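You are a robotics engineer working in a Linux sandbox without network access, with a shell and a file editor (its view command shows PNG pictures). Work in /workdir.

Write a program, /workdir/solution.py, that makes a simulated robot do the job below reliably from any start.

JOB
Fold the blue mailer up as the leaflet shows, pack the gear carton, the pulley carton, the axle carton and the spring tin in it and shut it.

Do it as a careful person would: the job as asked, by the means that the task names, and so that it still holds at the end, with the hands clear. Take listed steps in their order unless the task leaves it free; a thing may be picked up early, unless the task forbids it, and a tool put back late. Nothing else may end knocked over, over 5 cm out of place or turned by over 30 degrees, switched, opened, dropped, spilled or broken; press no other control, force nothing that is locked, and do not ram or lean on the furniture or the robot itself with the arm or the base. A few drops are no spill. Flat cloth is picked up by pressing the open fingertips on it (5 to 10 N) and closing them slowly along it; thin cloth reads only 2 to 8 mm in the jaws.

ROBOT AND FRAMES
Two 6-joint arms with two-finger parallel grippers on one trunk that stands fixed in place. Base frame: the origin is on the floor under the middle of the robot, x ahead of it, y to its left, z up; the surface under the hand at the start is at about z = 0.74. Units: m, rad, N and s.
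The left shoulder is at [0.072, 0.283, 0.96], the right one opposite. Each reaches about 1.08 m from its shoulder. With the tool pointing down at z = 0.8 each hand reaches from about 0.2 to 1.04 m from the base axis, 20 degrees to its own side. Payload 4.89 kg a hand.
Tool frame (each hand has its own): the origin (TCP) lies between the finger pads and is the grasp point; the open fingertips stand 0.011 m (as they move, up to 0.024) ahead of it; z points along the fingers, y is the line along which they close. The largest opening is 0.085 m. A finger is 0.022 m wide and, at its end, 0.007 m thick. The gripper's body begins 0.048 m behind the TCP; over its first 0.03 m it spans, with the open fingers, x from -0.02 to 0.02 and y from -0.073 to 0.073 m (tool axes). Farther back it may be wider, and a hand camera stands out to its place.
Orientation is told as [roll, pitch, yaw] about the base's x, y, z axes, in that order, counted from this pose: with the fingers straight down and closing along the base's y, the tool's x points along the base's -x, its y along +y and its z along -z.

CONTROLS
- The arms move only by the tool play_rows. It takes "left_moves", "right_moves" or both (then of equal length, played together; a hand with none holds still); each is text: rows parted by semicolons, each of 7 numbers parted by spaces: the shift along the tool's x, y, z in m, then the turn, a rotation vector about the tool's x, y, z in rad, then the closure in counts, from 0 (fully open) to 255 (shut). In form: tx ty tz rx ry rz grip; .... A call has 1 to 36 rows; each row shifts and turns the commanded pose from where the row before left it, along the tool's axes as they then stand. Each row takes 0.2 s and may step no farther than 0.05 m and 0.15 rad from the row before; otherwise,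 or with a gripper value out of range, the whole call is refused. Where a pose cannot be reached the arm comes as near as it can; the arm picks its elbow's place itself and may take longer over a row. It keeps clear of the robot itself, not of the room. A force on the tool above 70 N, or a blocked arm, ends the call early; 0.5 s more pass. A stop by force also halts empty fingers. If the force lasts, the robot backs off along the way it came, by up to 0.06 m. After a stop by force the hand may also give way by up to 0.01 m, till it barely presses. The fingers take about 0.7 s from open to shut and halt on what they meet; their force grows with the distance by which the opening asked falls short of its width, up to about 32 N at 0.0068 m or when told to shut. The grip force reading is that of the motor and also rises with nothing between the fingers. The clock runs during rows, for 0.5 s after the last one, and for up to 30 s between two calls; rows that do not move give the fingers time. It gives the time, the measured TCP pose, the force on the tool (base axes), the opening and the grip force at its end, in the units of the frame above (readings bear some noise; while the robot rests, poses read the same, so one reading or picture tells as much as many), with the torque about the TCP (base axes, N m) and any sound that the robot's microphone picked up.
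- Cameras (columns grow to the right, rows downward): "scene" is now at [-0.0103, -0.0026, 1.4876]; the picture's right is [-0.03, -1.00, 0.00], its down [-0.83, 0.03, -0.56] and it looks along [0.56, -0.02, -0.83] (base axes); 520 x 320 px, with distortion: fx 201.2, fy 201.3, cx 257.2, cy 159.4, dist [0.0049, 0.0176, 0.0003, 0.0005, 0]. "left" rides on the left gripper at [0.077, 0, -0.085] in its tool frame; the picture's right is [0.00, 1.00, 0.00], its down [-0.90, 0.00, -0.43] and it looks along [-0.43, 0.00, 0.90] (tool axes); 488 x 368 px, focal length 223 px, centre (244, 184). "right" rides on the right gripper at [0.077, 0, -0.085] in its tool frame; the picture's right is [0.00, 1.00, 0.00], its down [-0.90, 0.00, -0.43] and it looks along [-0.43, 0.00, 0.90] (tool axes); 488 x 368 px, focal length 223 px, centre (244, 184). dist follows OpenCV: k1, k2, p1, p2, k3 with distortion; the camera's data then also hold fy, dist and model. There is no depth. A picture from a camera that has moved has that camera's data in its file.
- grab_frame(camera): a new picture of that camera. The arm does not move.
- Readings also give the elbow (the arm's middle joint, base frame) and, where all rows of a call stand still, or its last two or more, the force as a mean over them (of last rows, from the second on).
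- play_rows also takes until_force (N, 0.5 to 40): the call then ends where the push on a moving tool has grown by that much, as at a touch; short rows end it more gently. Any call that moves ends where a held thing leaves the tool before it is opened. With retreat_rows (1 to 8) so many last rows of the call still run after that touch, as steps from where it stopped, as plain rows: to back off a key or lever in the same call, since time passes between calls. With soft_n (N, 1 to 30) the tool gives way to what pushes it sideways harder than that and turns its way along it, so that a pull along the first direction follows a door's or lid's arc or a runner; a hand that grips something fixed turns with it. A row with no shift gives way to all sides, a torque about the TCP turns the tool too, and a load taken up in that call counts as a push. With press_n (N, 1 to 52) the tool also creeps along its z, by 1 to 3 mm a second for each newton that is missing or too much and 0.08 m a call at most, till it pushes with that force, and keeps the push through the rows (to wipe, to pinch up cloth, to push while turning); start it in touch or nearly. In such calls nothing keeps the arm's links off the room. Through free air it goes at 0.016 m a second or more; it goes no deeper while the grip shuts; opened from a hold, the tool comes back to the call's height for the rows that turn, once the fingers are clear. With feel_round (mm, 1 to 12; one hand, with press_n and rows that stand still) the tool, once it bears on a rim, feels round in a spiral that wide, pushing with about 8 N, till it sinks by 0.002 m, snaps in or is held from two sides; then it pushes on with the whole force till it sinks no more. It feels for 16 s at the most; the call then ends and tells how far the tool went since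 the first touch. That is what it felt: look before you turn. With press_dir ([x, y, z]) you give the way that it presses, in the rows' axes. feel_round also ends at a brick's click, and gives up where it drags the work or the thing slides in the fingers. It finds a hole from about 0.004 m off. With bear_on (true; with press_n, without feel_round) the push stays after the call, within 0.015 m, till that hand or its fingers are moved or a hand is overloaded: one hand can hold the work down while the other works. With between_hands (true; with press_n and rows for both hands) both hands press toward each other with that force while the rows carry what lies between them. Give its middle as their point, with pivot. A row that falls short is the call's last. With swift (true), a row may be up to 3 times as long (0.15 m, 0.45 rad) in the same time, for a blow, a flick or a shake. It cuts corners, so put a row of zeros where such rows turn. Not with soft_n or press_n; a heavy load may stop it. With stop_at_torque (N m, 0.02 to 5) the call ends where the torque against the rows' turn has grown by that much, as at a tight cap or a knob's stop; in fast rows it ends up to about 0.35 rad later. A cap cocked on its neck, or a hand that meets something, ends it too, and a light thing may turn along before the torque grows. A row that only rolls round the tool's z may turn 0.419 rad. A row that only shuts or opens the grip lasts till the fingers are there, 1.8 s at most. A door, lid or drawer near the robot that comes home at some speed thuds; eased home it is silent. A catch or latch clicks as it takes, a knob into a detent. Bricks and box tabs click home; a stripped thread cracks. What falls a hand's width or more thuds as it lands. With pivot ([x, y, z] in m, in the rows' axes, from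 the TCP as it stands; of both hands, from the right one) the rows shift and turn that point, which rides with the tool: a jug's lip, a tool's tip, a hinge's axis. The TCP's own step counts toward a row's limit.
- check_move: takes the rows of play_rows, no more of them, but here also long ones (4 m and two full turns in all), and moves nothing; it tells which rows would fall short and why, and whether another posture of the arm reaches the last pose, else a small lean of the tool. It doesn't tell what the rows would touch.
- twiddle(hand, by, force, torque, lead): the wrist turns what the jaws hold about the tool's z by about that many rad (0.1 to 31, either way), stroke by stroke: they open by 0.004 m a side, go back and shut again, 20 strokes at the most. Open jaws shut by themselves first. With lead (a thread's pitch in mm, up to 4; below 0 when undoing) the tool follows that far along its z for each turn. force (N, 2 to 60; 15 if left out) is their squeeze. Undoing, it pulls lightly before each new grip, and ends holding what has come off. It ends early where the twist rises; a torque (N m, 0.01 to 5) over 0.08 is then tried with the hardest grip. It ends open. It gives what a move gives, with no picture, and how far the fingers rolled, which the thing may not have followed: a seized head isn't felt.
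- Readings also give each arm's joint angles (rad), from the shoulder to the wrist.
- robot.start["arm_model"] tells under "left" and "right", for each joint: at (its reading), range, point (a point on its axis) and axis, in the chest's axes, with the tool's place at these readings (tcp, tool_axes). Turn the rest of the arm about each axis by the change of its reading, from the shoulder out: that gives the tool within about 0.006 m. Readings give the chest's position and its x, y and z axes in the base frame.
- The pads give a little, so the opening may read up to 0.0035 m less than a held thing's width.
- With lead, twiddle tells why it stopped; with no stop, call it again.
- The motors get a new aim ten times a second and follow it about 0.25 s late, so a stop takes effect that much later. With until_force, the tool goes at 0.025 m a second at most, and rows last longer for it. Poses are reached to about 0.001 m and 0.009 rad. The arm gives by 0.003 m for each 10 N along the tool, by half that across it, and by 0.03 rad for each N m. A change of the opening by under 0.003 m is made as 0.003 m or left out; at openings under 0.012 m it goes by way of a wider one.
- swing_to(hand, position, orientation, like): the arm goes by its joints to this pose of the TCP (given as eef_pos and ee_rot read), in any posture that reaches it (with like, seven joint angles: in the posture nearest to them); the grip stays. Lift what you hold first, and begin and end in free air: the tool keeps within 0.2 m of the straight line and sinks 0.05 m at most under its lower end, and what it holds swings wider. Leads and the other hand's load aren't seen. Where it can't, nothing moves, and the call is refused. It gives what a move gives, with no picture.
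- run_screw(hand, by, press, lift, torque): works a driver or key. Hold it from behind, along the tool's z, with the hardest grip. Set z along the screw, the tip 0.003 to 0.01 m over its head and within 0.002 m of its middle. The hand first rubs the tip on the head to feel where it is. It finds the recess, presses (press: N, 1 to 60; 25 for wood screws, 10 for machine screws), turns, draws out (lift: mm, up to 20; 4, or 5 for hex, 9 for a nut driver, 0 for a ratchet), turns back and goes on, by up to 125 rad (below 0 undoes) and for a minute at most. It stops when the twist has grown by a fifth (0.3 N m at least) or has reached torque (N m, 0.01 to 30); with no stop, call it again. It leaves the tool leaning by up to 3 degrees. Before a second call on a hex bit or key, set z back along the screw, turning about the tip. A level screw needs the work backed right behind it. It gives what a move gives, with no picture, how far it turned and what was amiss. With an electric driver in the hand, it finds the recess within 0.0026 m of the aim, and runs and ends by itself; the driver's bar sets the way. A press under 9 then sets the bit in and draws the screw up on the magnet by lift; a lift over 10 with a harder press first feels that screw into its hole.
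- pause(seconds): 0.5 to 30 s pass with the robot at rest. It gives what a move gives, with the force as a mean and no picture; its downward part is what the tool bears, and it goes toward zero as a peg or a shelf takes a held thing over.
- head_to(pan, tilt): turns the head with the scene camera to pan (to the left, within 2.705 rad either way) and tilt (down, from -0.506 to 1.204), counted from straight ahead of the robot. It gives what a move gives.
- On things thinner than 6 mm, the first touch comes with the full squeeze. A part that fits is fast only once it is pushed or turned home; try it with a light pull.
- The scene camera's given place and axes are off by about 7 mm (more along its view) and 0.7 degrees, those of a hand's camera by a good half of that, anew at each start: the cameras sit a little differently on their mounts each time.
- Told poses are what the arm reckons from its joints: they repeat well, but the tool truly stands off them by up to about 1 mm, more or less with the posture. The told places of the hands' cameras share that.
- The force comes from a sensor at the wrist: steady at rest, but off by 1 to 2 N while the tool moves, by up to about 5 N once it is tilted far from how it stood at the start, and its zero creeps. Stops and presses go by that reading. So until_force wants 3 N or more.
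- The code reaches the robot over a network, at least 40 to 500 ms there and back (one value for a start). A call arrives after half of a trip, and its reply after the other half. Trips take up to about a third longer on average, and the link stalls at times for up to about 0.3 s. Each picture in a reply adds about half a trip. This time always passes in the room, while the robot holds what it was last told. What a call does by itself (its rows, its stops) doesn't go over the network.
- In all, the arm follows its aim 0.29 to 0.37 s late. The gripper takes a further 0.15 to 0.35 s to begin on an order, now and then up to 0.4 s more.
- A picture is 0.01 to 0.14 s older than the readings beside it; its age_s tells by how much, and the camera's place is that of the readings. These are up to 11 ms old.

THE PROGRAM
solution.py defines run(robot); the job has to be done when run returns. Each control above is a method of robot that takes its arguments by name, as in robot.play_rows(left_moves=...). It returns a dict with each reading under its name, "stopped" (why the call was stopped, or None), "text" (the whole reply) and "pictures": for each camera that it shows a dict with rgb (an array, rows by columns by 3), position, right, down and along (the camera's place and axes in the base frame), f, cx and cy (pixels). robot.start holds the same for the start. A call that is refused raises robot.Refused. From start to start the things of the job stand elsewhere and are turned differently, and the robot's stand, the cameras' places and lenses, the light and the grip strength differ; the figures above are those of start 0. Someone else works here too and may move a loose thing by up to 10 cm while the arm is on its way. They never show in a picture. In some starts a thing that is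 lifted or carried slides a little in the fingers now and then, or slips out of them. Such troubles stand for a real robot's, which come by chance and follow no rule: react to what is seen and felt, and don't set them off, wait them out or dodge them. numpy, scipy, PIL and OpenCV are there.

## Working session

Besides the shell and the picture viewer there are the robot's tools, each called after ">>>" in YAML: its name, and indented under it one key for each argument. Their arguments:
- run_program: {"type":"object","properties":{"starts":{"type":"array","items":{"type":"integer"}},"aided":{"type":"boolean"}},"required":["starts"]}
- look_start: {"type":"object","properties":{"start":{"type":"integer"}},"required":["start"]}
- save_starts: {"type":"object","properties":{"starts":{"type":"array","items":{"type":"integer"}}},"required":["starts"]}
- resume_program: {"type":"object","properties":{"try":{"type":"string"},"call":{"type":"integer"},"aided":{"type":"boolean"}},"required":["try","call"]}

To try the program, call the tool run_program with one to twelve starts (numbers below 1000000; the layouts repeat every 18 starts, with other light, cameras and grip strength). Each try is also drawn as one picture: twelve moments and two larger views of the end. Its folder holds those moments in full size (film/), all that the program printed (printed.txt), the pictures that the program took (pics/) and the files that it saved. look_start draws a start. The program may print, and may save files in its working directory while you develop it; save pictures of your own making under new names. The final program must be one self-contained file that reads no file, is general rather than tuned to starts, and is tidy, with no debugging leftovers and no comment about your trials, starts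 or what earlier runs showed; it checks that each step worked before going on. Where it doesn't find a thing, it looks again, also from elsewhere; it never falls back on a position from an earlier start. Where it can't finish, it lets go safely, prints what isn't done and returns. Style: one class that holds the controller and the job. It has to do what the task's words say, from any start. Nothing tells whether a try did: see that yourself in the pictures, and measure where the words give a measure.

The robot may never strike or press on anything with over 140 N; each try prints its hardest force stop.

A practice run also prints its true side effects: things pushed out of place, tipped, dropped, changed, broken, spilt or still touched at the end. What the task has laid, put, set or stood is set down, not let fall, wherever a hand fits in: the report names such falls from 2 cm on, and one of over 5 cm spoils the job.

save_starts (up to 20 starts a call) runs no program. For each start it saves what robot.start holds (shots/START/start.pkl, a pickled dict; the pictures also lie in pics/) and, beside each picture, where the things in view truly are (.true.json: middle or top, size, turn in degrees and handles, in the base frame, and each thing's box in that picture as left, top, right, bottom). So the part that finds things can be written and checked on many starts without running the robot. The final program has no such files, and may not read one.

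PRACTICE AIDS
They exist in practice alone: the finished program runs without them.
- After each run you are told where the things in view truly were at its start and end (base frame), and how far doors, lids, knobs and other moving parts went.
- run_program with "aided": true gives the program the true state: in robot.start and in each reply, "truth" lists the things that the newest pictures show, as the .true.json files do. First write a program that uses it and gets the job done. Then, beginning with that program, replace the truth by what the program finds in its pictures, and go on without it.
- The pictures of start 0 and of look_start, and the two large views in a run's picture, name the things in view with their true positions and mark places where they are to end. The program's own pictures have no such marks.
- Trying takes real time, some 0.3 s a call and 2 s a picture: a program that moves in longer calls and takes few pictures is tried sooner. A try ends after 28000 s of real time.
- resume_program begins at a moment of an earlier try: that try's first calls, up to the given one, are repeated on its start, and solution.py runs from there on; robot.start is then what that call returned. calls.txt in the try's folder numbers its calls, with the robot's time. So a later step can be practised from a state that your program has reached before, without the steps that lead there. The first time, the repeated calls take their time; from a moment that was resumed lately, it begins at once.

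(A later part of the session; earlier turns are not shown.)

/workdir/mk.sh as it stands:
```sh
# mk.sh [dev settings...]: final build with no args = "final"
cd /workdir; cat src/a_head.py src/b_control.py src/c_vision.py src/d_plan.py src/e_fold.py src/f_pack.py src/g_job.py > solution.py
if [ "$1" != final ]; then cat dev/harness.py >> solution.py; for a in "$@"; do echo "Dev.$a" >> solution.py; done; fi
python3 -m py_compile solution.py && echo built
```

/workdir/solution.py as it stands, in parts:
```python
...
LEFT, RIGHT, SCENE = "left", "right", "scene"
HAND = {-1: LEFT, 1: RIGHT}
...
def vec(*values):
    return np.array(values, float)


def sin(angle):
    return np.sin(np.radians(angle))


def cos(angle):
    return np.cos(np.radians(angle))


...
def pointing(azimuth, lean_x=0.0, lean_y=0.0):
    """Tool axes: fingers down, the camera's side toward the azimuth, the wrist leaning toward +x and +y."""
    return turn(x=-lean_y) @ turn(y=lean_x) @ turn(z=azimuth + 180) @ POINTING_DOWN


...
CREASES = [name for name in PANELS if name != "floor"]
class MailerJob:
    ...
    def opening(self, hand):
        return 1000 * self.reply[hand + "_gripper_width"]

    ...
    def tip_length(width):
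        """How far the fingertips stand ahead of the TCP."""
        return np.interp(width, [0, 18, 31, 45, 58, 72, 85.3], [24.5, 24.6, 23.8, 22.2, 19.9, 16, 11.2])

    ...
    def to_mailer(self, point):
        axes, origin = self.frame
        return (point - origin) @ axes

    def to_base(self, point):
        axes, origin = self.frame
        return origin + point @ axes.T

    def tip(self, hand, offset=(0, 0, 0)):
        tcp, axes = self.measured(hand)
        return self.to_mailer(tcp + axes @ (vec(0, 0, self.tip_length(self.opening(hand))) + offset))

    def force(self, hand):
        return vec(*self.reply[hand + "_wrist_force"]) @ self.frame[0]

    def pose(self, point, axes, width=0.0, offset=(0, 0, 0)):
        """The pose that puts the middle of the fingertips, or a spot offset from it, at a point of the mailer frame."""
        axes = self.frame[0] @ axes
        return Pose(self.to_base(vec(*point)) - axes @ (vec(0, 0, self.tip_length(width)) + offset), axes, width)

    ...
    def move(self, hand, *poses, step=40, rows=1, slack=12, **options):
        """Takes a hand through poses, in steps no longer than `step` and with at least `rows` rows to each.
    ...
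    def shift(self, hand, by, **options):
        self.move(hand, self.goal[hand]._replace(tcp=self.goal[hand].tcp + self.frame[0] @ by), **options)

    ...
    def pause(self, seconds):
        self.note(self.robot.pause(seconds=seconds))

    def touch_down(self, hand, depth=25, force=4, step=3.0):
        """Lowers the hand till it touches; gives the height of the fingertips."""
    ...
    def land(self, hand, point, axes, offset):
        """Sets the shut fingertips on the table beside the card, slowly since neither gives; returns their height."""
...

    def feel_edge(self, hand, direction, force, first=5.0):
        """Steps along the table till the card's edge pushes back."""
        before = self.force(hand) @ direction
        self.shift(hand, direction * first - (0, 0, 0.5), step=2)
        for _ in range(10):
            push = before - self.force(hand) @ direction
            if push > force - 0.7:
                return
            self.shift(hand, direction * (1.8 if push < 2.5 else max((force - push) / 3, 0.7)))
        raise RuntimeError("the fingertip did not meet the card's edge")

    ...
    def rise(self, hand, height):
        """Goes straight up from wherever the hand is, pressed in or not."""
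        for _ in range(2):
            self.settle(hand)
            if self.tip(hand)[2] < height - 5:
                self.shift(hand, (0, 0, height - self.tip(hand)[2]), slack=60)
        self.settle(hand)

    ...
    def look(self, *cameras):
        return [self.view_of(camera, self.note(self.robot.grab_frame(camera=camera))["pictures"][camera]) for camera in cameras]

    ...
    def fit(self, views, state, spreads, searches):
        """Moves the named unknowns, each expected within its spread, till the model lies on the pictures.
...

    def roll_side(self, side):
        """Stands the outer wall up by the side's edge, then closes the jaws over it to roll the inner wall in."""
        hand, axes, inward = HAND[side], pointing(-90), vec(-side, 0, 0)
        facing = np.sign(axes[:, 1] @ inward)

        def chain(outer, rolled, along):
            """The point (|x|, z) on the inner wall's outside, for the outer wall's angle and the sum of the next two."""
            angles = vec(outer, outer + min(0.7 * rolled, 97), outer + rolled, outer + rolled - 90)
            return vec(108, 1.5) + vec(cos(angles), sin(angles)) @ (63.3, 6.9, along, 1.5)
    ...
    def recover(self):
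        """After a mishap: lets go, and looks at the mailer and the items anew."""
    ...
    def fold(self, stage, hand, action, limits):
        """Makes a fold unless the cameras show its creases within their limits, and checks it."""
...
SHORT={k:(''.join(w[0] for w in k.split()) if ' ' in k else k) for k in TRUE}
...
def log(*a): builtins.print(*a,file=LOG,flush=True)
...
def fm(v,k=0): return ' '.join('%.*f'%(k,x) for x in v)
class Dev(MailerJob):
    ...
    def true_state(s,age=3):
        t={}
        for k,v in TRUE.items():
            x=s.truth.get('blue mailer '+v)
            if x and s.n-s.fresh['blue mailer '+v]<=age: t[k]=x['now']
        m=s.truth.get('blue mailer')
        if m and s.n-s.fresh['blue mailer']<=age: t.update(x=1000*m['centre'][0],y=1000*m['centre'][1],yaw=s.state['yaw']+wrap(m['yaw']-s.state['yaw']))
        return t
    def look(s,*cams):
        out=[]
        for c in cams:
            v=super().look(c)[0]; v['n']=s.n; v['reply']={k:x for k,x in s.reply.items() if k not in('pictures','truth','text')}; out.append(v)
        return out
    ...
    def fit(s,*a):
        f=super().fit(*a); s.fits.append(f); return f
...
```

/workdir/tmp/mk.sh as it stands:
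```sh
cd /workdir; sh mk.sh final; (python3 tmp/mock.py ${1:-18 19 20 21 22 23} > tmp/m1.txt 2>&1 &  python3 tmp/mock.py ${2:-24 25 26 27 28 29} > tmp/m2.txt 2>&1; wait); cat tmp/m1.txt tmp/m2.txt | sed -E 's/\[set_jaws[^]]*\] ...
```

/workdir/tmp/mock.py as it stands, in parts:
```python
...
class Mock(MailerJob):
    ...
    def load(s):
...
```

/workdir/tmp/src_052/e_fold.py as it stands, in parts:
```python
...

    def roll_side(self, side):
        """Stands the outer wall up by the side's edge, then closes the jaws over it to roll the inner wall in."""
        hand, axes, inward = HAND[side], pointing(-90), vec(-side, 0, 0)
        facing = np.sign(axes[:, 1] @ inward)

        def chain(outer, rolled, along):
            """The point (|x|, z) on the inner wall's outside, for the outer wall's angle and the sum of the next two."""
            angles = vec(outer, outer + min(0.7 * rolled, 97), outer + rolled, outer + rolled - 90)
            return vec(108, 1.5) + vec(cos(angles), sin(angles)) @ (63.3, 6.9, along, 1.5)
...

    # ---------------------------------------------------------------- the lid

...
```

>>> resume_program:
  try: "052_start153"
  call: 298
  aided: true

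```text
start 153: the program ran to its end; ended at 653 s after 50 calls; force stops 0; side effects: mailer front is still touched; picture: runs/054_start153/film.png
truly, at the start (base frame, m): blue mailer middle [0.582, -0.135, 0.741], turned -65.0 degrees; gear carton middle [0.333, 0.046, 0.749], turned -19.0 degrees; blue mailer inside top [0.585, -0.133, 0.743], turned -65.0 degrees; pulley carton middle [0.377, 0.149, 0.749], turned -41.0 degrees; axle carton middle [0.468, 0.167, 0.748], turned -50.0 degrees; spring tin middle [0.54, 0.229, 0.749], turned 123.0 degrees; blue mailer right outer wall middle [0.641, -0.261, 0.741], turned to 0.0 degrees (shut 90.0, open 0.0); blue mailer right wall top middle [0.656, -0.293, 0.741], turned to 0.0 degrees (shut 90.0, open 0.0); blue mailer right front ear middle [0.555, -0.293, 0.741], turned to -0.0 degrees (shut 90.0, open 0.0); blue mailer right inner wall middle [0.671, -0.324, 0.741], turned to 0.0 degrees (shut 90.0, open 0.0); blue mailer right back ear middle [0.721, -0.215, 0.741], turned to 0.0 degrees (shut 90.0, open 0.0); door lever middle [0.609, 0.695, 1.021], turned to -0.0 degrees (shut 0.0, open 40.0); blue mailer front wall middle [0.498, -0.174, 0.741], turned to 0.0 degrees (shut 90.0, open 0.0); blue mailer back wall middle [0.666, -0.095, 0.741], turned to -0.0 degrees (shut 90.0, open 0.0); blue mailer right lid wing middle [0.801, -0.164, 0.741], turned to 0.0 degrees (shut 90.0, open 0.0); red magnet middle [0.82, -0.402, 0.759], turned -45.0 degrees
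truly, at the end (base frame, m): blue mailer middle [0.562, -0.132, 0.742], turned -55.0 degrees; gear carton middle [0.333, 0.046, 0.749], turned -19.0 degrees; blue mailer inside top [0.565, -0.13, 0.743], turned -55.0 degrees; pulley carton middle [0.377, 0.149, 0.749], turned -41.0 degrees; axle carton middle [0.468, 0.167, 0.748], turned -50.0 degrees; spring tin middle [0.54, 0.229, 0.749], turned 123.0 degrees; blue mailer front wall middle [0.511, -0.167, 0.773], turned to 90.1 degrees (shut 90.0, open 0.0); blue mailer left wall top middle [0.501, -0.046, 0.805], turned to 92.8 degrees (shut 90.0, open 0.0); blue mailer left inner wall middle [0.504, -0.049, 0.773], turned to 86.5 degrees (shut 90.0, open 0.0); blue mailer left outer wall middle [0.5, -0.043, 0.773], turned to 89.6 degrees (shut 90.0, open 0.0); blue mailer right front ear middle [0.594, -0.238, 0.772], turned to 88.3 degrees (shut 90.0, open 0.0); blue mailer right back ear middle [0.651, -0.199, 0.773], turned to 87.0 degrees (shut 90.0, open 0.0); blue mailer right lid wing middle [0.689, -0.191, 0.865], turned to -0.4 degrees (shut 90.0, open 0.0); blue mailer lid middle [0.619, -0.092, 0.864], turned to -5.0 degrees (shut 90.0, open 0.0); blue mailer left back ear middle [0.53, -0.026, 0.773], turned to 89.5 degrees (shut 90.0, open 0.0); blue mailer back wall middle [0.613, -0.097, 0.774], turned to 88.2 degrees (shut 90.0, open 0.0)
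truly, parts that move: blue mailer right outer wall turns from 90 (shut) to 0 (open) degrees: 0 at the start, 0 to 11.1 on the way, 0.1 at the end; blue mailer right wall top turns from 90 (shut) to 0 (open) degrees: 0 at the start, 0 to 64.8 on the way, 31 at the end; blue mailer right front ear turns from 90 (shut) to 0 (open) degrees: -0 at the start, -0 to 88.3 on the way, 88.3 at the end; blue mailer right inner wall turns from 90 (shut) to 0 (open) degrees: 0 at the start, -0.1 to 17.7 on the way, 4.3 at the end; blue mailer right back ear turns from 90 (shut) to 0 (open) degrees: 0 at the start, 0 to 87.1 on the way, 87 at the end; door lever turns from 0 (shut) to 40 (open) degrees: -0 at the start, -0 to -0 on the way, -0 at the end; blue mailer front wall turns from 90 (shut) to 0 (open) degrees: 0 at the start, 0 to 90.2 on the way, 90.1 at the end; blue mailer back wall turns from 90 (shut) to 0 (open) degrees: -0 at the start, -0 to 88.2 on the way, 88.2 at the end
```

```bash
cd /workdir; cut -c1-330 runs/054_start153/log.txt | head -60
```

```text
EST 559.7 -133.5 739.8 -54.6 TRUE {'front': 90.2, 'back': 88.1, 'left outer wall': 89.6, 'left rim': 92.9, 'left inner wall': 86.5, 'right front ear': 88.3, 'right back ear': 87.1, 'right outer wall': 0.0, 'right rim': 8.6, 'right inner wall': 1.8, 'x': 562.0, 'y': -132.0, 'yaw': np.float64(-55.0)} {'name': 'blue mailer', 'centr
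#302 BODY R 251.0 0.3 4.8 e 3.4 0.3 0.9 F 8 -0 1 w0 o -3 -0 28 
  T  front=90 back=88 rbe=87 row=-0 rr=9 riw=3 x=562 y=-132 yaw=-55
#305 BODY R 246.7 0.6 18.4 e 3.4 0.5 1.6 F 9 2 2 w0 o -2 1 28 
  T  front=90 back=88 rbe=87 row=-0 rr=16 riw=8 x=562 y=-132 yaw=-55
#308 BODY R 238.7 0.6 32.3 e 2.7 0.5 1.5 F 8 1 3 w0 o -1 0 28 
  T  front=90 back=88 rfe=88 rbe=87 row=-0 rr=25 riw=14 x=562 y=-132 yaw=-55
#311 BODY R 226.9 0.1 46.0 e 1.4 -0.0 0.9 F 3 3 1 w0 o -5 -1 28 
  T  front=90 back=88 rfe=88 rbe=87 row=1 rr=35 riw=18 x=562 y=-132 yaw=-55
#314 BODY R 213.0 0.4 57.3 e 0.2 0.4 0.1 F 3 1 0 w0 o -4 -1 27 
  T  front=90 back=88 rfe=88 rbe=87 row=3 rr=47 riw=18 rw=-0 x=562 y=-132 yaw=-55
#317 BODY R 198.6 -0.1 66.8 e 0.1 -0.1 0.2 F 1 2 0 w0 o -4 -1 28 
  T  front=90 rfe=88 rbe=87 row=7 rr=55 riw=18 rw=-0 x=562 y=-132 yaw=-55
#320 BODY R 182.4 0.0 73.0 e 0.3 0.0 -0.2 F 2 1 0 w0 o -4 -1 28 
  T  front=90 rfe=88 rbe=87 row=11 rr=65 riw=18 rw=-0 x=562 y=-132 yaw=-55
#323 BODY R 167.9 0.1 80.8 e -0.4 0.1 -0.1 F -0 0 -1 w0 o -2 0 30 
  T  front=90 rfe=88 rbe=87 row=0 rr=31 riw=4 rw=-0 x=562 y=-132 yaw=-55
#326 BODY R 152.3 0.3 87.8 e 0.2 0.3 -0.2 F 0 2 -0 w0 o -1 1 29 
  T  front=90 rfe=88 rbe=87 row=0 rr=31 riw=4 rw=-0 x=562 y=-132 yaw=-55
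#329 BODY R 134.9 0.0 92.0 e -0.0 0.0 -0.2 F 0 1 -1 w0 o -1 0 31 
  T  front=90 rfe=88 rbe=87 row=0 rr=31 riw=4 rw=-0 x=562 y=-132 yaw=-55
#332 BODY R 116.5 0.1 93.5 e -0.7 0.1 -0.0 F -0 0 0 w0 o -2 1 31 
  T  front=90 rfe=88 rbe=87 row=0 riw=4 rw=-0 x=562 y=-132 yaw=-55
#335 BODY R 101.2 0.1 92.3 e 0.1 0.1 -0.4 F 1 1 0 w0 o -1 1 30 
  T  front=90 lid=-5 rfe=88 rbe=87 row=0 riw=4 rw=-0 x=562 y=-132 yaw=-55
#338 BODY R 86.0 0.2 88.3 e 0.5 0.2 -0.9 F 0 1 -0 w0 o -1 0 30 
  T  front=90 lid=-5 rfe=88 rbe=87 row=0 rw=-0 x=562 y=-132 yaw=-55
#341 BODY R 76.3 0.4 85.7 e -0.2 0.4 -0.1 F -0 1 -0 w0 o -1 1 28 
  T  front=90 back=88 lid=-5 rfe=88 rbe=87 row=0 rw=-0 x=562 y=-132 yaw=-55
#344 BODY R 69.6 0.3 81.8 e 0.4 0.3 -0.4 F -0 1 0 w0 o -1 1 27 
  T  front=90 back=88 lid=-5 rfe=88 rbe=87 rw=-0 x=562 y=-132 yaw=-55
  T END front=90 back=88 lid=-5 rfe=88 rbe=87 rw=-0 x=562 y=-132 yaw=-55
```

```bash
cd /workdir; cat > dev/exp_153c.py <<'EOF'

def setup(robot):
    J=Dev(robot); c=pickle.load(open('/workdir/runs/047_start99/ck10.pkl','rb')); robot.start.update(c['start'])
    for k in('table','items','table_colour'): setattr(J,k,c[k])
    J.state={k:(0.0 if isinstance(k,tuple) else v) for k,v in c['state'].items()}
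    J.state.update(x=559.7,y=-133.5,z=739.8,yaw=-54.6)
    J.holds={LEFT:30}; J.stage='right side'; J.n=295
    J.goal[RIGHT]=J.goal[RIGHT]._replace(width=0); J.goal[LEFT]=J.goal[LEFT]._replace(width=0)
    log('AT',fm(J.tip(RIGHT),1),fm(J.force(RIGHT),1),fm(J.force(LEFT),1))
    J.look(SCENE,LEFT,RIGHT); t=J.true_state()
    J.state.update({k:v for k,v in t.items() if k in CREASES})
    return J
def show(J,tag):
    J.look(SCENE,RIGHT); t=J.true_state(); log('  T',tag,' '.join('%s=%.1f'%(SHORT.get(k,k),v) for k,v in t.items() if not k.startswith('left')))
def run(robot):
    J=setup(robot)
    try: BODY(J)
    except RuntimeError as e: log('ERR',e)
    except Exception: log('CRASH',traceback.format_exc())
    show(J,'END')
def BODY(self):
    side=1; hand, axes, inward = HAND[side], pointing(-90), vec(-side, 0, 0)
    facing = np.sign(axes[:, 1] @ inward)
    def chain(outer, rolled, along):
        angles = vec(outer, outer + min(0.7 * rolled, 97), outer + rolled, outer + rolled - 90)
        return vec(108, 1.5) + vec(cos(angles), sin(angles)) @ (63.3, 6.9, along, 1.5)
    def at(point, face=5.5, depth=0.0, width=0.0):
        return self.pose((side * point[0], 0, point[1] - depth), axes, width, (0, facing * (face + width / 2), 0))
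    ground=self.tip(RIGHT)[2]; show(self,'start')
    for p in [at(chain(outer, rolled, 61.5) - (2.4, 0.5 - ground)) for outer, rolled in (
                (1, 2), (2, 5), (3, 9), (3, 14), (3, 20), (3, 27), (3, 34), (3, 42), (3, 50))]:
        self.move(hand,p); show(self,'')
EOF
sh mk.sh; cat dev/exp_153c.py >> solution.py; python3 -m py_compile solution.py; for d in runs/051_* runs/050_* runs/047_*; do grep -E "feel_edge|touch_down|roll_side" $d/log.txt | awk '/roll_side/{if(p~/feel_edge/){print d": "t" | "p" | "$0}} {if($0~/touch_down/)t=$4" "$6; p=$0}' d=${d#runs/} | sed -E 's/#[0-9]+ //g; s/feel_edge //; s/roll_side //; s/ w0//g' | cut -c1-190; done | head -56
```

```text
built
051_start109: -250.1 -0.7 | L -243.8 -0.1 -0.7 e -1.4 -0.0 0.5 F -5 1 4 o -0 -1 17  | L -219.0 -0.2 56.6 e -0.9 -0.1 0.5 F -2 -0 2 o -0 -0 16 
051_start109: 250.5 -0.4 | R 245.9 -1.3 -0.6 e 1.8 -1.2 0.3 F 7 -0 1 o -1 -3 22  | R 218.9 -1.0 56.1 e 0.8 -0.9 -0.3 F 3 0 0 o 0 -2 22 
051_start110: -250.5 -1.1 | L -243.4 0.4 -1.0 e -2.1 0.5 0.6 F -6 -2 3 o -1 0 16  | L -219.0 0.3 55.8 e -1.0 0.4 0.1 F -4 0 1 o 1 0 18 
051_start110: 251.2 -0.3 | R 245.7 -0.3 -0.5 e 1.9 -0.2 0.3 F 5 2 2 o -4 -4 29  | R 219.3 -0.7 56.4 e 1.2 -0.6 -0.1 F 3 0 1 o -4 -3 30 
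051_start112: -249.6 -0.3 | L -243.7 -0.1 -0.3 e -0.6 -0.1 0.5 F -7 1 3 o 1 -2 18  | L -217.7 -0.8 56.3 e 0.3 -0.8 -0.2 F -3 1 1 o 2 -2 20 
051_start112: 250.7 -0.4 | R 244.9 0.5 -0.4 e 2.3 0.6 0.5 F 7 -0 2 o -2 -2 28  | R 219.6 0.3 56.6 e 1.4 0.2 0.2 F 3 1 2 o -3 -2 29 
051_start114: -251.1 -0.4 | L -244.6 -0.5 -0.3 e -2.2 -0.5 0.6 F -8 0 4 o -0 -1 18  | L -218.7 -0.2 56.6 e -0.7 -0.2 0.2 F -3 1 1 o -0 -1 19 
051_start114: 250.1 -0.5 | R 243.8 -0.6 -0.6 e 1.8 -0.5 0.4 F 5 -0 2 o -1 1 22  | R 219.0 -0.5 56.7 e 0.9 -0.4 0.4 F 4 1 1 o -2 1 22 
051_start116: -251.2 -0.2 | L -244.1 -0.5 -0.4 e -2.1 -0.5 0.3 F -5 -1 3 o -1 -0 16  | L -219.8 -0.3 57.2 e -1.7 -0.2 0.6 F -3 -0 1 o 1 0 15 
051_start116: 250.7 -0.4 | R 244.2 0.3 -0.5 e 2.1 0.2 0.4 F 7 1 3 o -1 -4 29  | R 218.7 0.1 56.6 e 0.6 0.1 0.2 F 4 1 2 o -2 -4 30 
051_start119: -250.8 -1.2 | L -243.4 -0.0 -1.2 e -3.0 -0.0 0.5 F -7 0 1 o -0 -2 17  | L -219.7 0.2 56.2 e -1.6 0.2 0.6 F -4 0 1 o -0 -2 18 
051_start119: 250.0 -0.2 | R 245.0 0.8 -0.5 e 1.9 0.8 0.2 F 6 0 2 o -2 -3 29  | R 219.2 0.9 56.2 e 1.2 0.9 -0.4 F 5 0 1 o -3 -3 28 
051_start121: -250.9 -0.4 | L -245.1 0.4 -0.5 e -1.2 0.4 0.4 F -7 1 4 o 2 -4 22  | L -219.3 0.4 56.3 e -1.2 0.4 -0.1 F -4 1 2 o 1 -2 16 
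051_start121: 251.1 -0.3 | R 244.9 -0.7 -0.6 e 3.1 -0.6 0.2 F 6 0 1 o -7 0 28  | R 219.4 -0.7 56.4 e 1.3 -0.6 -0.1 F 4 -0 1 o -8 1 30 
051_start122: -250.9 -0.3 | L -244.6 0.4 -0.2 e -2.2 0.5 0.6 F -7 2 4 o 1 -1 17  | L -219.7 0.2 56.6 e -1.7 0.3 0.1 F -3 0 1 o 1 -1 17 
051_start122: 250.6 0.1 | R 243.7 1.2 -0.0 e 1.6 1.2 0.4 F 6 -0 2 o -0 -2 23  | R 219.4 1.1 57.2 e 1.3 1.0 0.3 F 3 1 0 o -1 -2 23 
051_start123: -250.1 -0.1 | L -245.0 0.5 -0.3 e -1.2 0.5 0.3 F -7 -0 4 o 1 -1 19  | L -218.5 0.5 56.8 e -0.5 0.5 0.1 F -5 1 2 o 1 -1 18 
051_start123: 250.2 -0.4 | R 244.5 0.5 -0.4 e 1.7 0.5 0.5 F 7 1 3 o -3 -3 28  | R 219.2 -0.2 56.8 e 1.2 -0.2 0.4 F 4 1 1 o -3 -3 29 
051_start125: -251.4 -0.4 | L -244.1 0.5 -0.3 e -2.1 0.5 0.6 F -6 1 5 o -1 -1 18  | L -220.0 0.3 56.8 e -1.9 0.3 0.4 F -3 -0 1 o -1 -1 19 
051_start125: 249.8 -0.4 | R 244.1 0.1 -0.4 e 2.0 0.1 0.5 F 7 1 0 o -3 -2 29  | R 219.0 0.2 56.6 e 1.0 0.2 0.2 F 3 0 2 o -3 -2 29 
051_start131: -249.8 -0.8 | L -244.6 0.8 -0.6 e -0.9 0.8 0.7 F -6 1 1 o -0 -2 17  | L -218.4 0.5 56.9 e -0.4 0.5 0.9 F -4 0 1 o -1 -2 18 
051_start131: 251.5 -0.1 | R 244.5 0.3 -0.2 e 2.4 0.4 0.4 F 5 -0 2 o -0 -3 29  | R 219.4 -0.2 56.4 e 1.2 -0.1 -0.3 F 4 1 2 o -2 -5 30 
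050_start111: -250.7 -0.1 | L -244.3 -0.7 -0.0 e -1.4 -0.8 0.6 F -6 3 4 o -0 -2 18  | L -219.0 -0.4 56.7 e -1.0 -0.5 0.0 F -3 1 1 o 0 -3 19 
050_start111: 250.5 -0.0 | R 243.8 1.0 -0.2 e 1.7 0.9 0.3 F 7 -0 -0 o -2 -0 29  | R 218.8 0.3 56.6 e 0.8 0.3 -0.2 F 4 1 2 o -2 -0 29 
050_start113: -250.6 -0.7 | L -243.1 -0.5 -0.8 e -1.1 -0.5 0.4 F -5 -1 2 o 5 -0 19  | L -219.5 -0.9 56.4 e -1.4 -0.9 0.3 F -4 -0 1 o 4 0 17 
050_start113: 249.9 -0.3 | R 244.9 0.4 -0.4 e 1.8 0.4 0.4 F 7 -0 3 o -1 -2 28  | R 219.5 0.2 56.2 e 1.4 0.3 -0.3 F 4 0 1 o -1 -2 28 
047_start105: -250.6 -0.4 | L -245.3 0.1 -0.5 e -2.1 0.1 0.4 F -6 1 2 o -0 -1 17  | L -219.3 0.0 56.9 e -1.3 0.1 0.5 F -2 0 1 o -2 -1 16 
047_start105: 251.4 -0.6 | R 243.1 0.3 -0.3 e 1.6 0.3 0.8 F 7 -2 2 o -1 -4 30  | R 219.7 0.4 56.7 e 1.5 0.4 0.5 F 4 -2 1 o -2 -3 29 
047_start107: -250.0 0.3 | L -244.8 -0.2 0.4 e -1.0 -0.1 0.6 F -6 -1 3 o -0 -1 18  | L -218.9 -0.1 57.8 e -0.9 -0.1 0.7 F -4 -0 1 o -1 -1 17 
047_start107: 249.9 -0.6 | R 244.1 0.4 -0.6 e 1.7 0.3 0.5 F 8 1 0 o -4 -3 29  | R 218.8 0.4 57.0 e 0.8 0.3 0.8 F 3 1 2 o -3 -2 28 
047_start73: -251.6 -0.2 | L -244.1 -0.8 0.0 e -2.8 -0.7 0.7 F -7 0 4 o 1 -1 19  | L -220.4 -1.3 55.9 e -2.2 -1.1 -0.7 F -5 -0 1 o 0 2 15 
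047_start73: 250.8 -0.4 | R 245.2 -0.3 -0.4 e 2.1 -0.3 0.5 F 7 2 1 o -5 -3 28  | R 218.8 -0.6 56.8 e 0.7 -0.5 0.4 F 4 1 1 o -5 -3 28 
047_start75: -249.5 -0.2 | L -245.3 -0.4 -0.4 e -0.5 -0.4 0.3 F -7 2 4 o -2 -2 18  | L -218.4 -0.6 57.0 e -0.4 -0.6 0.4 F -4 -0 1 o -1 -2 18 
047_start75: 250.4 -0.4 | R 243.1 -0.2 -0.5 e 2.3 -0.1 0.4 F 6 -0 1 o -3 -1 22  | R 219.3 -0.1 56.6 e 1.1 -0.0 0.2 F 3 0 1 o -3 -1 21 
047_start77: -249.6 -1.4 | L -243.4 -0.3 -1.5 e -1.4 -0.2 0.4 F -5 -0 2 o -0 -1 17  | L -218.6 0.1 55.7 e -0.6 0.1 0.3 F -3 -1 1 o -0 -2 18 
047_start77: 250.2 -0.3 | R 245.5 0.5 -0.4 e 1.7 0.4 0.4 F 5 -0 3 o -1 -5 30  | R 218.9 0.3 56.5 e 0.9 0.3 0.0 F 2 0 2 o -0 -4 28 
047_start91: -249.8 -0.1 | L -245.2 -0.1 -0.1 e -0.6 -0.0 0.5 F -5 -1 4 o -0 0 18  | L -218.0 -0.2 57.3 e -0.0 -0.1 0.6 F -3 0 1 o -1 1 17 
047_start91: 250.0 -0.2 | R 242.8 -0.1 -0.5 e 1.5 -0.1 0.2 F 8 1 1 o 2 -2 22  | R 218.9 -0.2 56.4 e 0.8 -0.1 -0.2 F 3 -0 1 o 1 -1 22 
047_start92: -250.6 0.2 | L -245.9 0.8 0.2 e -2.5 0.9 0.5 F -9 -1 3 o 2 -1 17  | L -219.5 0.5 57.0 e -1.4 0.6 0.0 F -5 0 1 o 2 -2 17 
047_start92: 249.7 -0.4 | R 244.3 -0.2 -0.2 e 0.6 -0.2 0.7 F 5 -1 2 o -2 -3 30  | R 218.3 -0.5 56.5 e 0.3 -0.5 0.1 F 4 0 2 o -4 -3 30 
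047_start94: -250.2 -0.2 | L -244.5 0.7 0.0 e -0.8 0.6 0.7 F -6 0 3 o 3 -3 19  | L -218.0 0.3 56.6 e -0.1 0.3 0.0 F -3 0 2 o 0 -3 19 
047_start94: 251.3 -0.2 | R 245.0 -0.8 -0.2 e 1.9 -0.7 0.5 F 6 -1 3 o -0 -2 30  | R 219.8 -0.8 56.4 e 1.7 -0.7 -0.2 F 4 -0 2 o -1 -2 30 
047_start95: -251.2 -0.2 | L -243.4 -1.2 -0.2 e -2.1 -1.1 0.5 F -8 -1 5 o -0 -2 19  | L -219.2 -1.2 56.3 e -1.1 -1.1 -0.3 F -4 -1 2 o -1 -2 19 
047_start95: 249.2 -0.2 | R 246.6 0.4 -0.1 e 1.0 0.4 0.6 F 7 0 1 o -6 -4 29  | R 217.9 0.6 56.9 e -0.1 0.6 0.3 F 5 -0 2 o -6 -4 29 
047_start98: -250.5 0.1 | L -244.6 -0.2 0.2 e -1.5 -0.2 0.6 F -7 0 4 o 1 -2 17  | L -219.3 -0.2 56.8 e -1.2 -0.2 -0.1 F -4 0 2 o 1 -1 17 
047_start98: 250.3 -0.5 | R 245.1 -0.7 -0.5 e 1.1 -0.7 0.5 F 5 2 1 o 1 -3 24  | R 218.5 -0.5 56.8 e 0.5 -0.4 0.5 F 4 1 1 o 0 -2 23 
047_start99: -249.9 0.1 | L -244.9 -0.3 -0.1 e -1.1 -0.4 0.3 F -7 1 4 o 1 -2 19  | L -218.4 -0.5 56.6 e -0.3 -0.5 -0.3 F -3 1 1 o 1 -2 16 
047_start99: 250.7 -0.2 | R 244.5 -0.1 -0.2 e 2.4 -0.1 0.5 F 6 -1 1 o -5 -2 31  | R 219.7 -0.0 56.4 e 1.6 -0.0 -0.2 F 4 -1 1 o -4 -2 30 
```

>>> resume_program:
  try: "052_start153"
  call: 295
  aided: true

```text
start 153: the program ran to its end; ended at 630 s after 34 calls; force stops 0; side effects: mailer front is still touched; picture: runs/055_start153/film.png
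truly, at the start (base frame, m): blue mailer middle [0.582, -0.135, 0.741], turned -65.0 degrees; gear carton middle [0.333, 0.046, 0.749], turned -19.0 degrees; blue mailer inside top [0.585, -0.133, 0.743], turned -65.0 degrees; pulley carton middle [0.377, 0.149, 0.749], turned -41.0 degrees; axle carton middle [0.468, 0.167, 0.748], turned -50.0 degrees; spring tin middle [0.54, 0.229, 0.749], turned 123.0 degrees; blue mailer right outer wall middle [0.641, -0.261, 0.741], turned to 0.0 degrees (shut 90.0, open 0.0); blue mailer right wall top middle [0.656, -0.293, 0.741], turned to 0.0 degrees (shut 90.0, open 0.0); blue mailer right front ear middle [0.555, -0.293, 0.741], turned to -0.0 degrees (shut 90.0, open 0.0); blue mailer right inner wall middle [0.671, -0.324, 0.741], turned to 0.0 degrees (shut 90.0, open 0.0); blue mailer right back ear middle [0.721, -0.215, 0.741], turned to 0.0 degrees (shut 90.0, open 0.0); door lever middle [0.609, 0.695, 1.021], turned to -0.0 degrees (shut 0.0, open 40.0); blue mailer front wall middle [0.498, -0.174, 0.741], turned to 0.0 degrees (shut 90.0, open 0.0); blue mailer back wall middle [0.666, -0.095, 0.741], turned to -0.0 degrees (shut 90.0, open 0.0); blue mailer right lid wing middle [0.801, -0.164, 0.741], turned to 0.0 degrees (shut 90.0, open 0.0); red magnet middle [0.82, -0.402, 0.759], turned -45.0 degrees
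truly, at the end (base frame, m): blue mailer middle [0.561, -0.132, 0.742], turned -55.0 degrees; gear carton middle [0.333, 0.046, 0.749], turned -19.0 degrees; blue mailer inside top [0.564, -0.129, 0.743], turned -55.0 degrees; pulley carton middle [0.377, 0.149, 0.749], turned -41.0 degrees; axle carton middle [0.468, 0.167, 0.748], turned -50.0 degrees; spring tin middle [0.54, 0.229, 0.749], turned 123.0 degrees; blue mailer right inner wall middle [0.673, -0.291, 0.773], turned to 21.0 degrees (shut 90.0, open 0.0); blue mailer front wall middle [0.511, -0.167, 0.773], turned to 90.2 degrees (shut 90.0, open 0.0); blue mailer left wall top middle [0.501, -0.046, 0.804], turned to 92.9 degrees (shut 90.0, open 0.0); blue mailer left inner wall middle [0.503, -0.049, 0.773], turned to 86.5 degrees (shut 90.0, open 0.0); blue mailer right wall top middle [0.661, -0.275, 0.745], turned to 32.5 degrees (shut 90.0, open 0.0); blue mailer left outer wall middle [0.499, -0.043, 0.773], turned to 89.6 degrees (shut 90.0, open 0.0); blue mailer right outer wall middle [0.641, -0.246, 0.742], turned to 1.7 degrees (shut 90.0, open 0.0); blue mailer right back ear middle [0.651, -0.199, 0.773], turned to 87.1 degrees (shut 90.0, open 0.0); blue mailer right front ear middle [0.594, -0.238, 0.772], turned to 88.3 degrees (shut 90.0, open 0.0); blue mailer right lid wing middle [0.688, -0.19, 0.865], turned to -0.4 degrees (shut 90.0, open 0.0)
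truly, parts that move: blue mailer right outer wall turns from 90 (shut) to 0 (open) degrees: 0 at the start, 0 to 2 on the way, 1.7 at the end; blue mailer right wall top turns from 90 (shut) to 0 (open) degrees: 0 at the start, 0 to 32.5 on the way, 32.5 at the end; blue mailer right front ear turns from 90 (shut) to 0 (open) degrees: -0 at the start, -0 to 88.3 on the way, 88.3 at the end; blue mailer right inner wall turns from 90 (shut) to 0 (open) degrees: 0 at the start, -0.1 to 21 on the way, 21 at the end; blue mailer right back ear turns from 90 (shut) to 0 (open) degrees: 0 at the start, 0 to 87.1 on the way, 87.1 at the end; door lever turns from 0 (shut) to 40 (open) degrees: -0 at the start, -0 to -0 on the way, -0 at the end; blue mailer front wall turns from 90 (shut) to 0 (open) degrees: 0 at the start, 0 to 90.2 on the way, 90.2 at the end; blue mailer back wall turns from 90 (shut) to 0 (open) degrees: -0 at the start, -0 to 88.1 on the way, 88.1 at the end
```

```bash
cd /workdir; cut -c1-230 runs/055_start153/log.txt | head -60
```

```text
AT 245.0 0.2 0.0 8.0 1.9 -0.2 -5.3 -0.4 28.8
  T start front=90.2 back=88.1 rfe=88.3 rbe=87.1 row=0.1 rr=0.0 riw=-0.1 x=561.0 y=-132.0 yaw=-55.0
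#301 BODY R 244.5 0.4 4.0 e 1.5 0.4 -0.1 F 11 3 -0 w0 o -4 -1 30 
  T  front=90.2 back=88.1 rbe=87.1 row=0.2 rr=1.7 riw=1.8 x=561.0 y=-132.0 yaw=-55.0
#304 BODY R 243.6 0.3 9.5 e 0.9 0.3 -0.4 F 12 2 1 w0 o -4 -1 29 
  T  front=90.2 back=88.1 rbe=87.1 row=0.0 rr=4.2 riw=4.5 x=561.0 y=-132.0 yaw=-55.0
#307 BODY R 242.3 0.3 16.9 e 0.5 0.3 0.2 F 8 2 1 w0 o -4 -1 28 
  T  front=90.2 back=88.1 rfe=88.3 rbe=87.1 row=0.0 rr=7.7 riw=7.9 x=561.0 y=-132.0 yaw=-55.0
#310 BODY R 240.5 0.3 22.7 e 0.0 0.3 0.3 F 9 2 1 w0 o -4 -1 29 
  T  front=90.2 back=88.1 rfe=88.3 rbe=87.1 row=0.0 rr=10.3 riw=10.6 x=561.0 y=-132.0 yaw=-55.0
#313 BODY R 238.1 0.5 28.9 e -0.1 0.5 -0.1 F 6 1 2 w0 o -5 -1 28 
  T  front=90.2 back=88.1 rfe=88.3 rbe=87.1 row=0.3 rr=13.3 riw=13.2 x=561.0 y=-132.0 yaw=-55.0
#316 BODY R 234.2 0.4 36.3 e -0.6 0.4 -0.0 F 6 1 1 w0 o -4 -1 28 
  T  front=90.2 back=88.1 rfe=88.3 rbe=87.1 row=0.6 rr=17.4 riw=15.6 x=561.0 y=-132.0 yaw=-55.0
#319 BODY R 229.5 0.2 43.4 e -1.0 0.2 0.2 F 5 1 1 w0 o -4 -1 28 
  T  front=90.2 back=88.1 rfe=88.3 rbe=87.1 row=0.9 rr=21.9 riw=18.0 x=561.0 y=-132.0 yaw=-55.0
#322 BODY R 223.9 0.5 50.4 e -0.8 0.5 -0.0 F 4 2 2 w0 o -3 -1 29 
  T  front=90.2 back=88.1 rfe=88.3 rbe=87.1 row=1.6 rr=26.9 riw=19.5 rw=-0.4 x=561.0 y=-132.0 yaw=-55.0
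#325 BODY R 216.9 0.2 56.5 e -1.1 0.2 -0.3 F 4 1 1 w0 o -3 -1 29 
  T  front=90.2 rfe=88.3 rbe=87.1 row=1.9 rr=32.5 riw=21.0 rw=-0.4 x=561.0 y=-132.0 yaw=-55.0
  T END front=90.2 rfe=88.3 rbe=87.1 row=1.7 rr=32.5 riw=21.0 rw=-0.4 x=561.0 y=-132.0 yaw=-55.0
```

```bash
cd /workdir; cat tmp/ed.py; cat > tmp/new_roll.py <<'EOF'
    @staticmethod
    def side_point(outer, rolled, along=61.5):
        """The point (|x|, z) on the inner wall's outside, for the outer wall's angle and the sum of the next two."""
        angles = vec(outer, outer + min(0.7 * rolled, 97), outer + rolled, outer + rolled - 90)
        return vec(108, 1.5) + vec(cos(angles), sin(angles)) @ (63.3, 6.9, along, 1.5)

    def side_pose(self, side, point, face=5.5, depth=0.0, width=0.0):
        """Puts a spot of the inner finger, `face` off its pad and `depth` above its tip, at a point (|x|, z)."""
        return self.pose((side * (point[0] + face + width / 2), 0, point[1] - depth), pointing(-90), width)

    def crease_side(self, side, start):
        """Lifts the side's edge by friction and creases it, so that it stays high enough for a finger to get under it."""
        hand, inward, at = HAND[side], vec(-side, 0, 0), partial(self.side_pose, side)
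        self.expected = {f"{hand} rim": 13, f"{hand} inner wall": 4}
        ground = self.land(hand, ((250.5 if start < 3 else 256.5) * side, 0), pointing(-90), (0, 0, 0))
        self.feel_edge(hand, inward, 6)
        error = side * self.tip(hand)[0] - 244.5
        if abs(error) < 3.5:
            self.state["x"], self.state["y"], _ = self.to_base(-error * inward)
        grip = vec(side * self.tip(hand)[0] - 5.5, ground) - self.side_point(0, start)
        self.move(hand, *[at(self.side_point(outer, rolled) + grip + (-2.5, 1)) for outer, rolled in (
            (1, 2), (2, 5), (3, 9), (3, 14), (3, 20), (3, 27), (3, 34), (3, 42), (3, 50)) if rolled > start])
        self.pause(5)
        self.pause(1)
        bearing = self.force(hand)
        self.move(hand, *[at(self.side_point(3, rolled) + grip + (0, 1.5)) for rolled in (40, 30, 20)], at((245, 24)), at((247, 4)), step=10)
        self.pause(1)
        log('BEAR', fm(bearing - self.force(hand), 2))
        if (self.force(hand) - bearing) @ inward < 1.5:
            raise RuntimeError(f"the edge of the {hand} side slipped off the fingertip")

    def stand_side(self, side, start, depth):
        """The back of the shut finger, `depth` below the side's edge, rolls along the inner wall and stands the outer wall up."""
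        def at(outer, rolled):
            along, face, above_tip = (61.5, 11.5, depth) if outer + rolled <= 90 else (71 - depth, 11.5, 9.5) if outer + rolled <= 122 else (60 - depth, 5.5, 0)
            return self.side_pose(side, self.side_point(outer, rolled, along), face, above_tip)

        path = ((3, 27), (6, 35), (10, 43), (14, 51), (18, 59), (22, 68), (30, 70), (40, 70), (50, 70), (60, 72), (70, 72), (80, 72), (86, 72), (91, 72))
        self.move(HAND[side], self.side_pose(side, (247, self.to_mailer(at(*start).tcp)[2] - self.tip_length(0))))
        self.move(HAND[side], at(*start), *[at(*angles) for angles in path if sum(angles) > sum(start) + 4], step=10)

    def roll_side(self, side):
        """Stands the outer wall up, then closes the jaws over it to roll the inner wall in, and presses its tabs home."""
        hand, axes, clicks, at = HAND[side], pointing(-90), self.clicks, partial(self.side_pose, side)
        outer, rolled = self.state[f"{hand} outer wall"], self.state[f"{hand} rim"] + self.state[f"{hand} inner wall"]
        depth = min(self.side_point(outer, rolled)[1] - 3, 30)
        self.move(hand, at((255, 130)))
        if depth < 16:
            self.crease_side(side, max(outer * 2 + rolled, 0) * (outer * 2 + rolled > 3))
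            outer, rolled, depth = 0, 21, 20
        self.expected = {f"{hand} outer wall": 89.6, f"{hand} rim": 92, f"{hand} inner wall": 87}
        if outer + rolled < 125:
            self.stand_side(side, (outer, rolled), depth)
            self.move(hand, at(self.side_point(89, 75, 60 - depth), width=10),
                      *[at(self.side_point(89, 76, 60 - depth + 0.17 * width), 0, 0, width) for width in (20, 30, 40, 50, 60, 70)], rows=4)
            rolled = 76
        else:
            point = self.side_point(outer, rolled, 25)
            self.move(hand, at((point[0], 130), 0, 0, 85), at(point, 0, 0, 85), rows=4)
        for angle in (90, 105, 120, 132, 144, 152, 159):
            if angle > rolled + 10 or angle > 140:
                point = self.side_point(90, angle, np.interp(angle, [105, 132, 159], [72 - depth, 52, 61]))
                self.move(hand, at(point, 0, 0, min(np.interp(angle, [105, 144], [128, 110]) - point[0], 85)), rows=6)
            if self.force(hand)[2] > 20:
                raise RuntimeError(f"the {hand} inner wall jams")
        for _ in range(4):
            for width in (22, 17, 12):
                self.move(hand, at((109.8 - width, 7), 0, 0, width), rows=6)
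            self.move(hand, at((104.5, 7), 0), rows=8)
            if self.opening(hand) < 12:
                break
        self.move(hand, self.pose((104.5 * side, 0, 7), axes, 30), rows=5)
        self.move(hand, self.pose((104.5 * side, 0, 110), axes, 30))
        for press in (10.5, 15):
            self.move(hand, self.pose((101 * side, 0, 100), axes), self.pose((101 * side, 0, 76), axes), rows=4)
            self.touch_down(hand)
            self.shift(hand, (0, 0, -press), step=1)
            self.rise(hand, 120)
            if self.clicks >= clicks + 2:
                return
        raise RuntimeError(f"the tabs of the {hand} wall did not click home")

EOF
python3 - <<'EOF'
s=open('/workdir/src/e_fold.py').read()
a=s.index('    def roll_side('); b=s.index('    # ---------------------------------------------------------------- the lid')
open('/workdir/src/e_fold.py','w').write(s[:a]+open('/workdir/tmp/new_roll.py').read()+s[b:])
EOF
cat > dev/exp_r2.py <<'EOF'

def setup(robot):
    J=Dev(robot); c=pickle.load(open('/workdir/runs/047_start99/ck10.pkl','rb')); robot.start.update(c['start'])
    for k in('table','items','table_colour'): setattr(J,k,c[k])
    J.state={k:(0.0 if isinstance(k,tuple) else v) for k,v in c['state'].items()}
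    J.state.update(x=561.5,y=-132.5,z=739.7,yaw=-54.9)
    J.holds={LEFT:30}; J.stage='right side'; J.n=289
    J.goal[RIGHT]=J.goal[RIGHT]._replace(width=85); J.goal[LEFT]=J.goal[LEFT]._replace(width=0)
    v=J.look(SCENE,LEFT,RIGHT); t=J.true_state(); J.state.update({k:v for k,v in t.items() if k in CREASES})
    J.state=J.fit(v,J.state,{(c,i):(4 if i<3 else .6) for c in(SCENE,LEFT,RIGHT) for i in range(6)},(8,5,3,2)).state
    J.make_room=lambda stage:None
    return J
def show(J,tag=''):
    J.look(SCENE,RIGHT); t=J.true_state(); log('  T',tag,' '.join('%s=%.0f'%(SHORT.get(k,k),v) for k,v in t.items() if k[:5]=='right' and 'wing' not in k or k in 'xy'))
def run(robot):
    J=setup(robot)
    try: BODY(J)
    except RuntimeError as e: log('ERR',e)
    except Exception: log('CRASH',traceback.format_exc())
    show(J,'END')
def trouble(J,when):
    """runs the fold with one injected mishap: when(J) true after a call"""
    play=J.play
    def p(paths,**o):
        st=play(paths,**o)
        if when(J): J.play=play; show(J,'abort'); raise RuntimeError('injected')
        return st
    J.play=p
    try: J.fold('right side',RIGHT,partial(J.roll_side,1),{'right outer wall':(84,96)})
    except RuntimeError as e: log('MISHAP',e)
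    J.play=play
def watch(J):
    play=J.play
    def p(paths,**o):
        st=play(paths,**o)
        if RIGHT in paths and J.tip(RIGHT)[0]<140 and 20<J.tip(RIGHT)[2]<100: show(J)
        return st
    J.play=p
EOF
cat > dev/b1.py <<'EOF'
def BODY(J):
    # a first lift that lets go early, then a retry that is given up after standing the wall, then a full retry
    at=partial(J.side_pose,1); J.expected={'right rim':13,'right inner wall':4}
    J.move(RIGHT,at((255,130))); g=J.land(RIGHT,(250.5,0),pointing(-90),(0,0,0)); J.feel_edge(RIGHT,vec(-1,0,0),6)
    grip=vec(J.tip(RIGHT)[0]-5.5,g)-J.side_point(0,0)
    J.move(RIGHT,*[at(J.side_point(o,r)+grip+(-2.5,1)) for o,r in((1,2),(2,5),(3,9),(3,14),(3,20),(3,27),(3,34))]); J.move(RIGHT,at((250,45)))
    J.pause(5); J.pause(1); b=J.force(RIGHT); J.move(RIGHT,at((245,24)),at((247,4)),step=10); J.pause(1); log('BEAR free',fm(b-J.force(RIGHT),2)); show(J,'low')
    J.recover(); trouble(J,lambda J:J.opening(RIGHT)>55 and J.tip(RIGHT)[2]<60 and J.tip(RIGHT)[0]<120)
    J.recover(); watch(J); trouble(J,lambda J:False)
EOF
sh mk.sh; cat dev/exp_r2.py dev/b1.py >> solution.py; python3 -m py_compile solution.py
```

```text
def sub(p,*pairs):
    p='/workdir/'+p; s=open(p).read()
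    for a,b in zip(pairs[::2],pairs[1::2]):
        assert s.count(a)==1,(p,s.count(a),a)
        s=s.replace(a,b)
    open(p,'w').write(s)
def between(p,start,end,new):
    p='/workdir/'+p; s=open(p).read(); assert s.count(start)==1,(start,s.count(start)); i=s.index(start); j=s.index(end,i) if end else len(s)
    open(p,'w').write(s[:i]+new+s[j:])
built
```

>>> resume_program:
  try: "052_start153"
  call: 289
  aided: true

```text
start 153: the program ran to its end; ended at 762 s after 99 calls; force stops 0; side effects: mailer front is still touched; picture: runs/056_start153/film.png
truly, at the start (base frame, m): blue mailer middle [0.582, -0.135, 0.741], turned -65.0 degrees; gear carton middle [0.333, 0.046, 0.749], turned -19.0 degrees; blue mailer inside top [0.585, -0.133, 0.743], turned -65.0 degrees; pulley carton middle [0.377, 0.149, 0.749], turned -41.0 degrees; axle carton middle [0.468, 0.167, 0.748], turned -50.0 degrees; spring tin middle [0.54, 0.229, 0.749], turned 123.0 degrees; blue mailer right outer wall middle [0.641, -0.261, 0.741], turned to 0.0 degrees (shut 90.0, open 0.0); blue mailer right wall top middle [0.656, -0.293, 0.741], turned to 0.0 degrees (shut 90.0, open 0.0); blue mailer right front ear middle [0.555, -0.293, 0.741], turned to -0.0 degrees (shut 90.0, open 0.0); blue mailer right inner wall middle [0.671, -0.324, 0.741], turned to 0.0 degrees (shut 90.0, open 0.0); blue mailer right back ear middle [0.721, -0.215, 0.741], turned to 0.0 degrees (shut 90.0, open 0.0); door lever middle [0.609, 0.695, 1.021], turned to -0.0 degrees (shut 0.0, open 40.0); blue mailer front wall middle [0.498, -0.174, 0.741], turned to 0.0 degrees (shut 90.0, open 0.0); blue mailer back wall middle [0.666, -0.095, 0.741], turned to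 -0.0 degrees (shut 90.0, open 0.0); blue mailer right lid wing middle [0.801, -0.164, 0.741], turned to 0.0 degrees (shut 90.0, open 0.0); red magnet middle [0.82, -0.402, 0.759], turned -45.0 degrees
truly, at the end (base frame, m): blue mailer middle [0.564, -0.132, 0.742], turned -55.0 degrees; gear carton middle [0.333, 0.046, 0.749], turned -19.0 degrees; blue mailer inside top [0.567, -0.13, 0.743], turned -55.0 degrees; pulley carton middle [0.377, 0.149, 0.749], turned -41.0 degrees; axle carton middle [0.468, 0.167, 0.748], turned -50.0 degrees; spring tin middle [0.54, 0.229, 0.749], turned 123.0 degrees; blue mailer front wall middle [0.514, -0.168, 0.773], turned to 90.3 degrees (shut 90.0, open 0.0); blue mailer left wall top middle [0.503, -0.047, 0.805], turned to 92.8 degrees (shut 90.0, open 0.0); blue mailer left inner wall middle [0.505, -0.05, 0.773], turned to 86.6 degrees (shut 90.0, open 0.0); blue mailer left outer wall middle [0.501, -0.044, 0.773], turned to 89.6 degrees (shut 90.0, open 0.0); blue mailer back wall middle [0.615, -0.097, 0.774], turned to 88.4 degrees (shut 90.0, open 0.0); blue mailer right inner wall middle [0.644, -0.247, 0.828], turned to 3.8 degrees (shut 90.0, open 0.0); blue mailer lid middle [0.621, -0.092, 0.864], turned to -5.5 degrees (shut 90.0, open 0.0); blue mailer right front ear middle [0.597, -0.238, 0.772], turned to 88.5 degrees (shut 90.0, open 0.0); blue mailer left lid wing middle [0.552, 0.006, 0.865], turned to 0.2 degrees (shut 90.0, open 0.0); blue mailer right wall top middle [0.649, -0.253, 0.794], turned to 48.3 degrees (shut 90.0, open 0.0)
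truly, parts that move: blue mailer right outer wall turns from 90 (shut) to 0 (open) degrees: 0 at the start, 0 to 90.4 on the way, 50.9 at the end; blue mailer right wall top turns from 90 (shut) to 0 (open) degrees: 0 at the start, 0 to 89.5 on the way, 48.3 at the end; blue mailer right front ear turns from 90 (shut) to 0 (open) degrees: -0 at the start, -0 to 90 on the way, 88.5 at the end; blue mailer right inner wall turns from 90 (shut) to 0 (open) degrees: 0 at the start, -1.1 to 15.1 on the way, 3.8 at the end; blue mailer right back ear turns from 90 (shut) to 0 (open) degrees: 0 at the start, 0 to 90 on the way, 87.2 at the end; door lever turns from 0 (shut) to 40 (open) degrees: -0 at the start, -0 to -0 on the way, -0 at the end; blue mailer front wall turns from 90 (shut) to 0 (open) degrees: 0 at the start, 0 to 90.3 on the way, 90.3 at the end; blue mailer back wall turns from 90 (shut) to 0 (open) degrees: -0 at the start, -0 to 88.4 on the way, 88.4 at the end
```

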